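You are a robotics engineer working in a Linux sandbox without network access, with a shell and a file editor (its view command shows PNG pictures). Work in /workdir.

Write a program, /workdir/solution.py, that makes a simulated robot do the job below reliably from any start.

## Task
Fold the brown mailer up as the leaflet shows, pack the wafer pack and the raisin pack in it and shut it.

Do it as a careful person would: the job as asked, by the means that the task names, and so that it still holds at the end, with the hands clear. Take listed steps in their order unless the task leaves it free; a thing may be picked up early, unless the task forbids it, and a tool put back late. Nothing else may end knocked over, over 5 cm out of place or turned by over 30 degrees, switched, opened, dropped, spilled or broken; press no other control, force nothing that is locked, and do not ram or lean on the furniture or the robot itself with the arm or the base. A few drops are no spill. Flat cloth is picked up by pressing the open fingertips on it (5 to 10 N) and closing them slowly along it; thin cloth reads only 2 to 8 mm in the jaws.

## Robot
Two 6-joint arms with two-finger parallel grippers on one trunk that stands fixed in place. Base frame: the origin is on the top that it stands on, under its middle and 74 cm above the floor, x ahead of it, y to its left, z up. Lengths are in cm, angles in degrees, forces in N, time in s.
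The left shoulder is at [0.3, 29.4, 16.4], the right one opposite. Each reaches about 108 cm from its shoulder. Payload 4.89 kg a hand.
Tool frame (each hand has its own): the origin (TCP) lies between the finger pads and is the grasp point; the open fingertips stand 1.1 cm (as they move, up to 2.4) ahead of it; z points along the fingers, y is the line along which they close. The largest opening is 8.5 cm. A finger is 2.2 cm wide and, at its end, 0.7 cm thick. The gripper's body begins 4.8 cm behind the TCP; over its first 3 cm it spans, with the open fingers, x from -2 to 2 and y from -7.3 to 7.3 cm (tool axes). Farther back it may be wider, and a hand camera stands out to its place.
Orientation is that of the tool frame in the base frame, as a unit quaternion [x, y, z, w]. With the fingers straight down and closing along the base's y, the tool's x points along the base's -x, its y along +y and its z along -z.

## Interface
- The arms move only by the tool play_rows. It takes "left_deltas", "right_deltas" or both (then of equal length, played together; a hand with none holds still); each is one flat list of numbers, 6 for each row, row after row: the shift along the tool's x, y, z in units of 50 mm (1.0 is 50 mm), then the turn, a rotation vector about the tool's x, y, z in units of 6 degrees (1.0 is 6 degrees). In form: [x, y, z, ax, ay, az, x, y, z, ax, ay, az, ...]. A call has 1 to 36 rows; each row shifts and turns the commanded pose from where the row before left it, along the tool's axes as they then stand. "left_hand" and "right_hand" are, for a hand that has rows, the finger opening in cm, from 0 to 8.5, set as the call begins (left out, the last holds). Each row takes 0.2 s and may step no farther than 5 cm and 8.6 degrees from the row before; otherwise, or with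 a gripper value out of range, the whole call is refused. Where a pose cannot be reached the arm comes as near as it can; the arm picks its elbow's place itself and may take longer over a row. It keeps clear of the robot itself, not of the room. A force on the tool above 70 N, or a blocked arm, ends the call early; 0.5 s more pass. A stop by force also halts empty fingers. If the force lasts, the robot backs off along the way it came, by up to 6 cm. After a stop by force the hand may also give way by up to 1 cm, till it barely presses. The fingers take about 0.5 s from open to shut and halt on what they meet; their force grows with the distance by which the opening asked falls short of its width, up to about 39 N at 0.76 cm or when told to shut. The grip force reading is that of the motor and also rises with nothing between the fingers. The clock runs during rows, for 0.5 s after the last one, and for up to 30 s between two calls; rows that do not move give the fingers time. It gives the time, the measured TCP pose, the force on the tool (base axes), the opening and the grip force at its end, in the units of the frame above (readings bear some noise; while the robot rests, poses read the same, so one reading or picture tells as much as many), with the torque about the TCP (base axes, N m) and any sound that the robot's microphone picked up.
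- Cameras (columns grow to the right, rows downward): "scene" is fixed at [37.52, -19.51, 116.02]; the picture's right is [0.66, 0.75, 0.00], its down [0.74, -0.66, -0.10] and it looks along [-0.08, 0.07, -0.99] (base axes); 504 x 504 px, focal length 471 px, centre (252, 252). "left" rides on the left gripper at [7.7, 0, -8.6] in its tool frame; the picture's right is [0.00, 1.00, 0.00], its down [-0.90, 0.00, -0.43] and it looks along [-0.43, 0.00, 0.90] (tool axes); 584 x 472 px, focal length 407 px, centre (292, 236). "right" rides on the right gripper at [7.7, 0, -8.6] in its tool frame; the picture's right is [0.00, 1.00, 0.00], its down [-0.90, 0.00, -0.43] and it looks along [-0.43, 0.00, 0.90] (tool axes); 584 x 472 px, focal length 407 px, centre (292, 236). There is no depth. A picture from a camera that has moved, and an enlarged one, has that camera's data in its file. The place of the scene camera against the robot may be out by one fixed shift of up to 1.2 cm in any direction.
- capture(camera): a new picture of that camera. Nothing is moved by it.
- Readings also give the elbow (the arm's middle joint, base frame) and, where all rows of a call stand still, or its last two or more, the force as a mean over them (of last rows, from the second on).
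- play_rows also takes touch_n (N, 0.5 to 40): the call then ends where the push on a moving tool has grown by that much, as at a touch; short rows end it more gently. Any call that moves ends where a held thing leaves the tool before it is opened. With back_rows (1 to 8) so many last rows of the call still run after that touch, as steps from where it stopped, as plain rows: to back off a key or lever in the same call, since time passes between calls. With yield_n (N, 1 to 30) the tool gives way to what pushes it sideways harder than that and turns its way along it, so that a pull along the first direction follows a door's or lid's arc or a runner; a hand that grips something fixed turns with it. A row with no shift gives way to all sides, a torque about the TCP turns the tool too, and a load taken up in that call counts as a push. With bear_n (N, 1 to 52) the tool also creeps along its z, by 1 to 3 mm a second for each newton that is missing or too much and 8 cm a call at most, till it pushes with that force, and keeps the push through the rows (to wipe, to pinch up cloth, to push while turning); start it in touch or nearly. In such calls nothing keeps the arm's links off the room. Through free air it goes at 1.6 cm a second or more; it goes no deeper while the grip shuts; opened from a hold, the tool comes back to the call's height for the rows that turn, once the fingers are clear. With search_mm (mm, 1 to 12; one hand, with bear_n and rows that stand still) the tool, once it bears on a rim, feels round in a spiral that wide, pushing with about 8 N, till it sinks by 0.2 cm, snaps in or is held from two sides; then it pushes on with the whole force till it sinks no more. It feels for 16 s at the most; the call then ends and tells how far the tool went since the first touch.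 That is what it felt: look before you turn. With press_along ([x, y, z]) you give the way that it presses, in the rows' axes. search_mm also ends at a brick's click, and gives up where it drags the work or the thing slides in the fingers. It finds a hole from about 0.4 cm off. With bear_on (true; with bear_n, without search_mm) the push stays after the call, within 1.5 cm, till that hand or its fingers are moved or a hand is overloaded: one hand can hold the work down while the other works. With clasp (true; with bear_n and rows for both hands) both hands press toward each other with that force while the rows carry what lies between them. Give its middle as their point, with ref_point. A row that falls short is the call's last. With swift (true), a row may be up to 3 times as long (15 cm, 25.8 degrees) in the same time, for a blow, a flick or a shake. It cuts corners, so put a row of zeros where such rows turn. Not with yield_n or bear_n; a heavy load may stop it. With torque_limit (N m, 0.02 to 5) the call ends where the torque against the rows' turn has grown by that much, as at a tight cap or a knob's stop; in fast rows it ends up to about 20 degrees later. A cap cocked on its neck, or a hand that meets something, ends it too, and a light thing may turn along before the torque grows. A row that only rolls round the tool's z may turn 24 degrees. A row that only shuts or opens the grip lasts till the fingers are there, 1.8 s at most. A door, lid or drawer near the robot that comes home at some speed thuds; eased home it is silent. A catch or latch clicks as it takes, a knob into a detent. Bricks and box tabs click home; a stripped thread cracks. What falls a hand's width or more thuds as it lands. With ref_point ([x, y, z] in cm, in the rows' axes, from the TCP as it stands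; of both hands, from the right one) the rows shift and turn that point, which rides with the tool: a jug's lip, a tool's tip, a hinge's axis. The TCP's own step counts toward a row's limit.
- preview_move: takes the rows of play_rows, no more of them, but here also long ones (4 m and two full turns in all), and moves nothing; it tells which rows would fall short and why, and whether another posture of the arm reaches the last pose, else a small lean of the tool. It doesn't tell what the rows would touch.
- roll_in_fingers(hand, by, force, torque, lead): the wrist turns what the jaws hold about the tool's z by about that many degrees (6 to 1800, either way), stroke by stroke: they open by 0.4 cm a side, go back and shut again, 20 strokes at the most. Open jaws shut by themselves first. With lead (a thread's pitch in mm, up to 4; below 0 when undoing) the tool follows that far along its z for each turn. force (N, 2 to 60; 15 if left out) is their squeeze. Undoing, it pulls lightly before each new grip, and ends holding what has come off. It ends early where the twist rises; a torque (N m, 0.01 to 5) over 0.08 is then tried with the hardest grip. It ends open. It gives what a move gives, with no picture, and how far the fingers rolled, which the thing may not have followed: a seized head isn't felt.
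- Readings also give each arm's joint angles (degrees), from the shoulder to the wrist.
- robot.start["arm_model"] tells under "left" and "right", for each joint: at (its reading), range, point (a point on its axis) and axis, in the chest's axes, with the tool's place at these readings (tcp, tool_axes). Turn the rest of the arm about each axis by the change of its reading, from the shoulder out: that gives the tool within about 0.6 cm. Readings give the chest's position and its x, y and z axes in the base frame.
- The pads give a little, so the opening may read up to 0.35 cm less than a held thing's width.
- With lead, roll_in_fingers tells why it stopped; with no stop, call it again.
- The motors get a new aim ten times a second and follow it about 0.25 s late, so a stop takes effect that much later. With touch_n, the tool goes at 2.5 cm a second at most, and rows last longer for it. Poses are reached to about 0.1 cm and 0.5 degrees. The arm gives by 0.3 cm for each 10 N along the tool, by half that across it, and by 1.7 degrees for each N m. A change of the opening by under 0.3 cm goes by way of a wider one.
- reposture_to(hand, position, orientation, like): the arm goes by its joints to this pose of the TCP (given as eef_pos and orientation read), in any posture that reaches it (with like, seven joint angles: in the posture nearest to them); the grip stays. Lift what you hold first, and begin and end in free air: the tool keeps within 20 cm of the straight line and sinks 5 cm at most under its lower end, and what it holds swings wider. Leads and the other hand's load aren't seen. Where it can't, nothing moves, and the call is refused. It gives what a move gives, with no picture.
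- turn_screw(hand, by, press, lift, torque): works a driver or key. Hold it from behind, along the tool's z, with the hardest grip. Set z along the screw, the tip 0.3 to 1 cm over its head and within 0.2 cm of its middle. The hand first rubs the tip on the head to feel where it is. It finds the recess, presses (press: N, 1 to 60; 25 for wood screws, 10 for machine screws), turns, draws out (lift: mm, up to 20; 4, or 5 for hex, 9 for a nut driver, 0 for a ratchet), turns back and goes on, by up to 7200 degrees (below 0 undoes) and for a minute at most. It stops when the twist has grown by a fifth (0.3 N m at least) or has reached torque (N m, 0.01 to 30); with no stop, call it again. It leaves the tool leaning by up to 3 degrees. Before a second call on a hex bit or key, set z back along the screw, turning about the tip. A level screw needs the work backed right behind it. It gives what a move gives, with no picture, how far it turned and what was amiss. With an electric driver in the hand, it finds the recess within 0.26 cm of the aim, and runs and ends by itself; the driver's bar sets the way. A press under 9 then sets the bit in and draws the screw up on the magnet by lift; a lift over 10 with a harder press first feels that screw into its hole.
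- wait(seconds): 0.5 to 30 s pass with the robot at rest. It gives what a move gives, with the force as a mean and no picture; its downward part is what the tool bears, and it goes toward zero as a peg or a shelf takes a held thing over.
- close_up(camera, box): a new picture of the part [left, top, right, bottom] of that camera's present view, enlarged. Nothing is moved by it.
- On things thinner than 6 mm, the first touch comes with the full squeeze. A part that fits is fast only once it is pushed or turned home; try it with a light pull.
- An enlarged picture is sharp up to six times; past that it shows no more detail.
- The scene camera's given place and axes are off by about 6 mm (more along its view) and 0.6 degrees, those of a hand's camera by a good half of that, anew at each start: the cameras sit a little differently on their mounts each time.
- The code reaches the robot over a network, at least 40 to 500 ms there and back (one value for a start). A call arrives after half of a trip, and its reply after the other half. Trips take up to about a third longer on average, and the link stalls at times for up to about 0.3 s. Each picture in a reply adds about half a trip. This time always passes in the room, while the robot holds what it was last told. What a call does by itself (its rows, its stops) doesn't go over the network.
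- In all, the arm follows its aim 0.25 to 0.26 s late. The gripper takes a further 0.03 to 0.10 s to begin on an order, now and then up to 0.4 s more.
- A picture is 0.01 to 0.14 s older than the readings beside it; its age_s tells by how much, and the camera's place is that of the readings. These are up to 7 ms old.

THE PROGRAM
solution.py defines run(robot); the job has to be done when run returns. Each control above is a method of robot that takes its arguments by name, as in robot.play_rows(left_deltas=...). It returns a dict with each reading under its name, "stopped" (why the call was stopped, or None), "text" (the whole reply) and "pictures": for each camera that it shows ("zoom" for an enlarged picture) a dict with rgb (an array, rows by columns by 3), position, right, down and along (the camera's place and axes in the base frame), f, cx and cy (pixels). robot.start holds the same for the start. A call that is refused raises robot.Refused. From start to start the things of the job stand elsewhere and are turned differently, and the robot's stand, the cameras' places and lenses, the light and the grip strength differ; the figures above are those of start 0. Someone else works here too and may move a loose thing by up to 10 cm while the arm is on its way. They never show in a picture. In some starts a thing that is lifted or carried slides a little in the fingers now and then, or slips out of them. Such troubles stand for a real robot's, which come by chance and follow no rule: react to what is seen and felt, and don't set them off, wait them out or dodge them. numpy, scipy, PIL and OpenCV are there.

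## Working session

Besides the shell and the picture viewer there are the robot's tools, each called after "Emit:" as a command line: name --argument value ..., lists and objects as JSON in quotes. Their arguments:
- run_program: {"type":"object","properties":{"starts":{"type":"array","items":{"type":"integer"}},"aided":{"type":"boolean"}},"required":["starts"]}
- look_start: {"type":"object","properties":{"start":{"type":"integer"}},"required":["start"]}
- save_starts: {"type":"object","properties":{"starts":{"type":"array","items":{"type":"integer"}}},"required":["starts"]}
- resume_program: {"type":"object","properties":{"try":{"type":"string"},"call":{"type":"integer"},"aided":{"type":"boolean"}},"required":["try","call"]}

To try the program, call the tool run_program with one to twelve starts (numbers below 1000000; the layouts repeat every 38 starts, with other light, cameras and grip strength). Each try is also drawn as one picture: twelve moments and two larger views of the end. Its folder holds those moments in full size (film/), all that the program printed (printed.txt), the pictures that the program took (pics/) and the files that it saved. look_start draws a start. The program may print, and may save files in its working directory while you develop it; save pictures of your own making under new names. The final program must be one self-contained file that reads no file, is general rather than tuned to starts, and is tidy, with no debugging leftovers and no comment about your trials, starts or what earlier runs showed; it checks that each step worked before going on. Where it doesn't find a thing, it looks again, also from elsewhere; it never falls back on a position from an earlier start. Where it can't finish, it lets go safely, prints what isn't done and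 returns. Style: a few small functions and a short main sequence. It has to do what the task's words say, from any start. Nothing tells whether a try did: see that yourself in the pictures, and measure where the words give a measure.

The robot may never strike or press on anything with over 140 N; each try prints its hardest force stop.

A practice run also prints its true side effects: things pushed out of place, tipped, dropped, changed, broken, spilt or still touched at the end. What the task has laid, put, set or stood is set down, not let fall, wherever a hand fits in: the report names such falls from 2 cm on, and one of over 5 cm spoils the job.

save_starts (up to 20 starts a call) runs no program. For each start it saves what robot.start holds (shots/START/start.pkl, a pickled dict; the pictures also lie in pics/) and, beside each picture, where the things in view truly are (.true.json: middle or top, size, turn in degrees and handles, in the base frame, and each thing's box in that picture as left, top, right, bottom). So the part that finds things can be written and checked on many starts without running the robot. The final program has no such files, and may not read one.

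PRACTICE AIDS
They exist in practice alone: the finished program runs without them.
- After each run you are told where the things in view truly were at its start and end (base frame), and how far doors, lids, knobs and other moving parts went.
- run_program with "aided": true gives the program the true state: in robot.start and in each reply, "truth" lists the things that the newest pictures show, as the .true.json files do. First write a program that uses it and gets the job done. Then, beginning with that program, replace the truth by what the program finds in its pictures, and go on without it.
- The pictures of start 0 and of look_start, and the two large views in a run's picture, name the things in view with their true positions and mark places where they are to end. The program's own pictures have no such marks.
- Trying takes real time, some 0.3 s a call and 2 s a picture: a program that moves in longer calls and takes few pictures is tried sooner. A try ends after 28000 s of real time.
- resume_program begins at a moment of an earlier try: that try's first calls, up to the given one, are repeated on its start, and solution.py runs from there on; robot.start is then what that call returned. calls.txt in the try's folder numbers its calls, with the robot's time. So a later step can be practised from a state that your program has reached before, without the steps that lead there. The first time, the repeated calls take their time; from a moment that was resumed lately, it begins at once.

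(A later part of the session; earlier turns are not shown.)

```bash
cd /workdir; cp dev/final_106.py solution.py; d=$(ls -d runs/107*266); grep -vE "travel +[lr]:[^|]*\| *$" $d/log.txt | sed -n '/= find_blank 2[5-9]/,$p' | head -105 | cut -c1-175
```

```text
    = find_blank 27.00,16.05,83.35 
71 hold>press   r:29.7,12.3,1.8 F-2,-2,6 o8.54/0 | 
72 press>bear   r:29.7,12.3,1.7 F-10,-7,38 o8.52/3 | 
75 scoop>land   l:0.1,16.0,3.2 F1,1,-0 o5.0/0 | 
76 scoop>land   l:0.0,15.9,2.4 F0,0,1 o5.0/0 | !! touch 8
    = land 6.16,0.04 
77 scoop>bear_on_edge   l:0.0,15.9,2.4 F-1,2,5 o5.0/0 | 
78 scoop>bear_on_edge   l:0.6,15.8,2.3 F-8,0,3 o5.13/4 | 
79 scoop>bear_on_edge   l:0.8,15.8,2.3 F-14,3,4 o5.21/8 | M(27.2,16.2,0.2,84) 
80 scoop>bear_on_edge   l:0.9,15.8,2.3 F-16,2,2 o5.21/9 | 
    = bear_on_edge 4.75,5.50 
81 raise_back_wall>scoop   l:4.0,15.6,7.3 F-7,1,6 o5.13/4 | M(27.5,16.2,0.2,84) tf=62 
82 raise_back_wall>scoop   l:-0.1,15.9,4.7 F0,-1,-1 o5.02/0 | tf=28 
83 raise_back_wall>scoop   l:1.4,15.8,2.5 F-1,-0,0 o5.02/0 | 
84 scoop>take   l:3.9,15.6,5.6 F-1,2,1 o5.02/0 | tf=56 lid=2 
85 take>grip   l:4.2,15.5,5.8 F3,-1,1 o0.31/34 | tf=88 lid=0 
86 raise_back_wall   l:26.6,13.2,22.2 F-0,4,4 o0.31/35 | M(27.3,16.2,0.2,84) tf=-20 bw=103 lid=8 
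87 raise_back_wall wait   | 
88 raise_back_wall   l:14.0,14.4,21.3 F1,4,-2 o0.31/35 | tf=23 bw=62 lid=4 
89 back_off>grip   l:13.9,14.4,21.3 F-0,0,0 o5.1/0 | tf=7 lid=2 
90 raise_back_wall>back_off   l:13.8,14.3,28.4 F0,0,-0 o5.02/0 | bw=51 tf=5 
93 raise_back_wall   l:17.1,12.0,6.9 F-1,1,-0 o0.0/29 | bw=93 lid=4 
94 raise_back_wall>overbend   l:23.2,11.4,5.7 F-8,0,8 o0.0/30 | bw=137 lbe=-4 lid=-14 tf=2 
95 raise_back_wall>overbend   l:24.0,11.3,4.8 F-12,1,14 o0.0/30 | bw=149 lbe=-34 lid=-34 
96 raise_back_wall>overbend   l:24.1,11.3,4.6 F-12,4,19 o0.0/30 | lbe=-46 bw=152 lid=-38 
97 raise_back_wall>overbend   l:24.2,11.3,4.5 F-11,3,19 o0.0/29 | lbe=-54 bw=154 lid=-42 
98 raise_back_wall>overbend wait   | lbe=-57 rbe=-57 
99 raise_back_wall>overbend   l:18.6,11.9,6.5 F-1,-0,-0 o0.0/29 | bw=110 lbe=-29 lid=-16 
100 raise_back_wall   l:2.6,14.1,28.1 F-1,0,-0 o0.0/29 | bw=88 
101 hold>travel   r:25.7,-0.5,28.7 F-0,0,0 o8.48/0 | rbe=-29 
103 hold>press   r:25.5,-0.7,1.6 F-0,-1,6 o8.54/2 | 
104 press>bear   r:25.5,-0.7,1.6 F-7,-4,40 o8.54/3 | 
107 raise_front_wall>overbend   l:30.3,13.8,6.0 F5,-3,1 o0.0/28 | fw=135 
108 raise_front_wall>overbend   l:29.8,13.9,5.3 F4,2,18 o0.0/28 | fw=145 lfe=-16 rfe=-16 
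109 raise_front_wall>overbend   l:29.6,13.9,5.0 F4,2,20 o0.0/29 | fw=149 lfe=-28 rfe=-28 
110 raise_front_wall>overbend   l:29.5,13.9,4.7 F2,3,24 o0.0/30 | fw=152 lfe=-38 rfe=-38 
111 raise_front_wall>overbend   l:29.3,13.9,4.4 F4,2,18 o0.0/30 | fw=156 lfe=-54 rfe=-54 
112 raise_front_wall>overbend wait   | fw=160 lfe=-70 rfe=-70 
113 raise_front_wall>overbend   l:35.7,13.2,6.8 F0,0,-1 o0.0/28 | fw=93 lfe=-35 rfe=-35 
114 raise_front_wall   l:35.4,13.3,16.9 F-0,-0,-1 o0.0/29 | 
117 hold>press   l:29.0,23.8,2.9 F-0,-2,7 o0.0/30 | 
118 press>bear   l:29.0,23.8,2.8 F-10,-2,41 o0.0/30 | 
119    r:25.1,-0.9,13.9 F-0,0,0 o8.48/0 | 
122 fold_side>fold_ears   r:15.3,1.4,3.4 F0,1,-1 o0.02/29 | 
123 fold_side>fold_ears   r:22.1,1.8,3.3 F-1,-0,-0 o0.02/29 | lbe=36 
124 fold_side>fold_ears   r:23.7,9.4,4.2 F1,-0,1 o0.02/29 | lbe=158 bw=78 
125 fold_side>fold_ears wait   | 
126 fold_side>fold_ears   r:25.4,4.9,10.1 F-1,-0,0 o0.02/29 | lbe=89 
129 fold_side>fold_ears   r:36.0,4.6,3.6 F0,0,-0 o0.02/28 | 
130 fold_side>fold_ears   r:28.9,2.8,4.0 F1,-1,0 o0.02/28 | lfe=55 
131 fold_side>fold_ears   r:29.7,8.7,5.3 F0,0,1 o0.02/29 | lfe=150 fw=81 
132 fold_side>fold_ears wait   | 
133 fold_side>fold_ears   r:28.3,5.0,10.7 F0,0,0 o0.02/29 | M(27.5,16.2,0.2,84) lfe=84 
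136 scoop>land   r:25.7,-4.4,3.2 F-0,0,-0 o4.94/0 | 
137 scoop>land   r:25.6,-4.6,2.4 F0,0,1 o4.94/0 | !! touch 8
    = land 6.67,0.05 
138 scoop>bear_on_edge   r:25.6,-4.5,2.4 F-0,-0,3 o4.94/1 | 
139 scoop>bear_on_edge   r:25.6,-3.7,2.4 F-0,-6,5 o5.03/3 | 
140 scoop>bear_on_edge   r:25.7,-3.6,2.3 F-4,-14,6 o5.14/8 | 
141 scoop>bear_on_edge   r:25.7,-3.6,2.3 F-0,-17,4 o5.2/10 | 
    = bear_on_edge 5.19,5.99 
142 roll_side>scoop   r:26.0,-0.1,7.9 F-2,-6,9 o5.07/4 | M(27.5,16.4,0.2,84) liw=58 lwt=6 
143 roll_side>scoop   r:25.5,-4.5,4.9 F2,0,-1 o4.95/0 | liw=25 lwt=-0 
144 roll_side>scoop   r:25.7,-3.1,3.0 F-0,0,-0 o4.95/0 | 
145 scoop>take   r:26.0,0.1,6.2 F0,-1,0 o4.99/1 | liw=48 lwt=8 low=10 
146 take>grip   r:26.1,0.1,6.3 F1,2,0 o0.32/34 | liw=72 lwt=12 low=5 
147 roll_side>grip   r:26.1,0.1,6.3 F1,-1,-0 o5.01/1 | liw=53 lwt=6 low=7 
148 fold_side>roll_side   r:27.6,12.1,11.4 F0,1,1 o5.01/0 | liw=67 lwt=10 lfe=87 low=77 lid=-17 
149 fold_side>roll_side wait   | 
150 fold_side>roll_side   r:26.4,-2.2,16.4 F0,0,1 o5.01/0 | liw=36 lwt=1 
151 fold_side>roll_side   r:26.1,-5.4,10.1 F0,0,-0 o4.33/0 | low=38 lfe=84 
152 fold_side>roll_side   r:27.2,3.1,11.4 F-1,0,-0 o4.33/0 | liw=44 lwt=4 low=71 
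153 fold_side>roll_side   r:27.5,7.2,7.0 F0,2,4 o4.36/2 | lwt=10 liw=121 low=88 lfe=89 
154 fold_side>roll_side   r:27.6,7.5,6.7 F-0,6,3 o3.24/3 | lwt=13 liw=132 low=90 
155 fold_side>roll_side   r:27.5,7.6,6.5 F3,7,3 o2.3/4 | lwt=25 liw=129 
156 fold_side>roll_side   r:27.5,7.6,6.3 F3,7,3 o1.59/9 | lwt=38 liw=125 
157 fold_side>roll_side   r:27.5,7.3,6.1 F2,1,4 o1.08/32 | lwt=51 
158 seat_tabs>grip   r:27.5,7.3,6.0 F-0,3,0 o2.08/1 | lwt=42 liw=122 bw=80 
159 fold_side>seat_tabs   r:25.2,7.6,5.2 F3,3,1 o2.08/2 | lwt=44 
160 seat_tabs>grip   r:25.2,7.5,5.2 F2,0,-0 o1.02/14 | lwt=55 
161 fold_side>seat_tabs   r:25.2,7.5,4.0 F-1,-5,15 o0.93/12 | liw=121 lwt=59 
162 seat_tabs>bear   r:25.4,7.5,3.4 F-7,-12,44 o0.93/11 | liw=116 lwt=64 
163 seat_tabs>grip   r:25.4,7.5,3.3 F-5,-10,38 o0.98/11 | liw=101 lwt=80 fw=83 bw=83 !! heard: click, click
164 seat_tabs>grip   r:25.4,7.5,3.3 F-1,-0,1 o1.53/0 | 
165 seat_tabs>grip   r:25.4,7.5,3.3 F0,0,3 o0.92/10 | 
166 fold_side>seat_tabs   r:25.3,7.5,3.5 F2,-4,-2 o0.95/10 | M(27.5,16.3,0.2,83) 
167 seat_tabs>bear   r:25.3,7.6,3.2 F-10,-9,45 o0.95/10 | liw=94 lwt=86 
168 fold_side>seat_tabs   r:25.2,7.6,5.3 F0,-0,-0 o2.98/0 | liw=92 
169 fold_side>seat_tabs   r:29.3,6.9,10.9 F-1,0,-0 o2.98/0 | 
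172 take_over   r:27.5,7.3,4.2 F0,-1,-0 o4.0/0 | 
173 take_over>grip   r:27.5,7.3,4.2 F-0,-2,1 o0.96/40 | 
176 slide_box   r:27.6,-25.2,4.2 F-0,1,1 o0.96/40 | M(26.8,-16.1,0.2,89) 
177 slide_box>press   r:27.7,-25.2,4.2 F-5,-4,28 o0.96/40 | 
178 press>bear   r:27.8,-25.2,4.2 F-5,-3,28 o0.96/40 | 
181 fold_side>fold_ears   l:16.6,0.2,3.6 F1,0,-0 o0.0/29 | 
182 fold_side>fold_ears   l:23.2,-1.3,3.6 F-1,0,-1 o0.0/29 | rbe=37 
183 fold_side>fold_ears   l:23.9,-8.9,4.2 F1,1,-0 o0.0/29 | rbe=163 
184 fold_side>fold_ears wait   | 
185 fold_side>fold_ears   l:26.0,-4.6,10.1 F-0,1,0 o0.0/28 | rbe=91 
188 fold_side>fold_ears   l:36.8,-5.9,3.8 F1,1,0 o0.0/29 | 
189 fold_side>fold_ears   l:29.9,-2.9,3.8 F1,1,-1 o0.0/28 | rfe=57 
190 fold_side>fold_ears   l:30.3,-9.0,5.2 F-1,1,-0 o0.0/29 | rfe=158 
191 fold_side>fold_ears wait   | 
192 fold_side>fold_ears   l:29.2,-5.1,10.6 F-0,-0,-0 o0.0/29 | rfe=88 
195 scoop>land   l:27.6,4.9,3.0 F0,0,1 o5.02/0 | 
```

```bash
cd /workdir; cmp solution.py runs/106_start269/solution.py && echo "identical to the file that ran the last ten"; grep -nE "open\(|import |truth|print\(" solution.py
```

```text
identical to the file that ran the last ten
7:import contextlib
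8:import itertools
9:import re
11:import cv2
12:import numpy as np
13:from scipy.spatial.transform import Rotation
1335:        print(f"Not done: {', '.join(undone)} ({trouble})")
```

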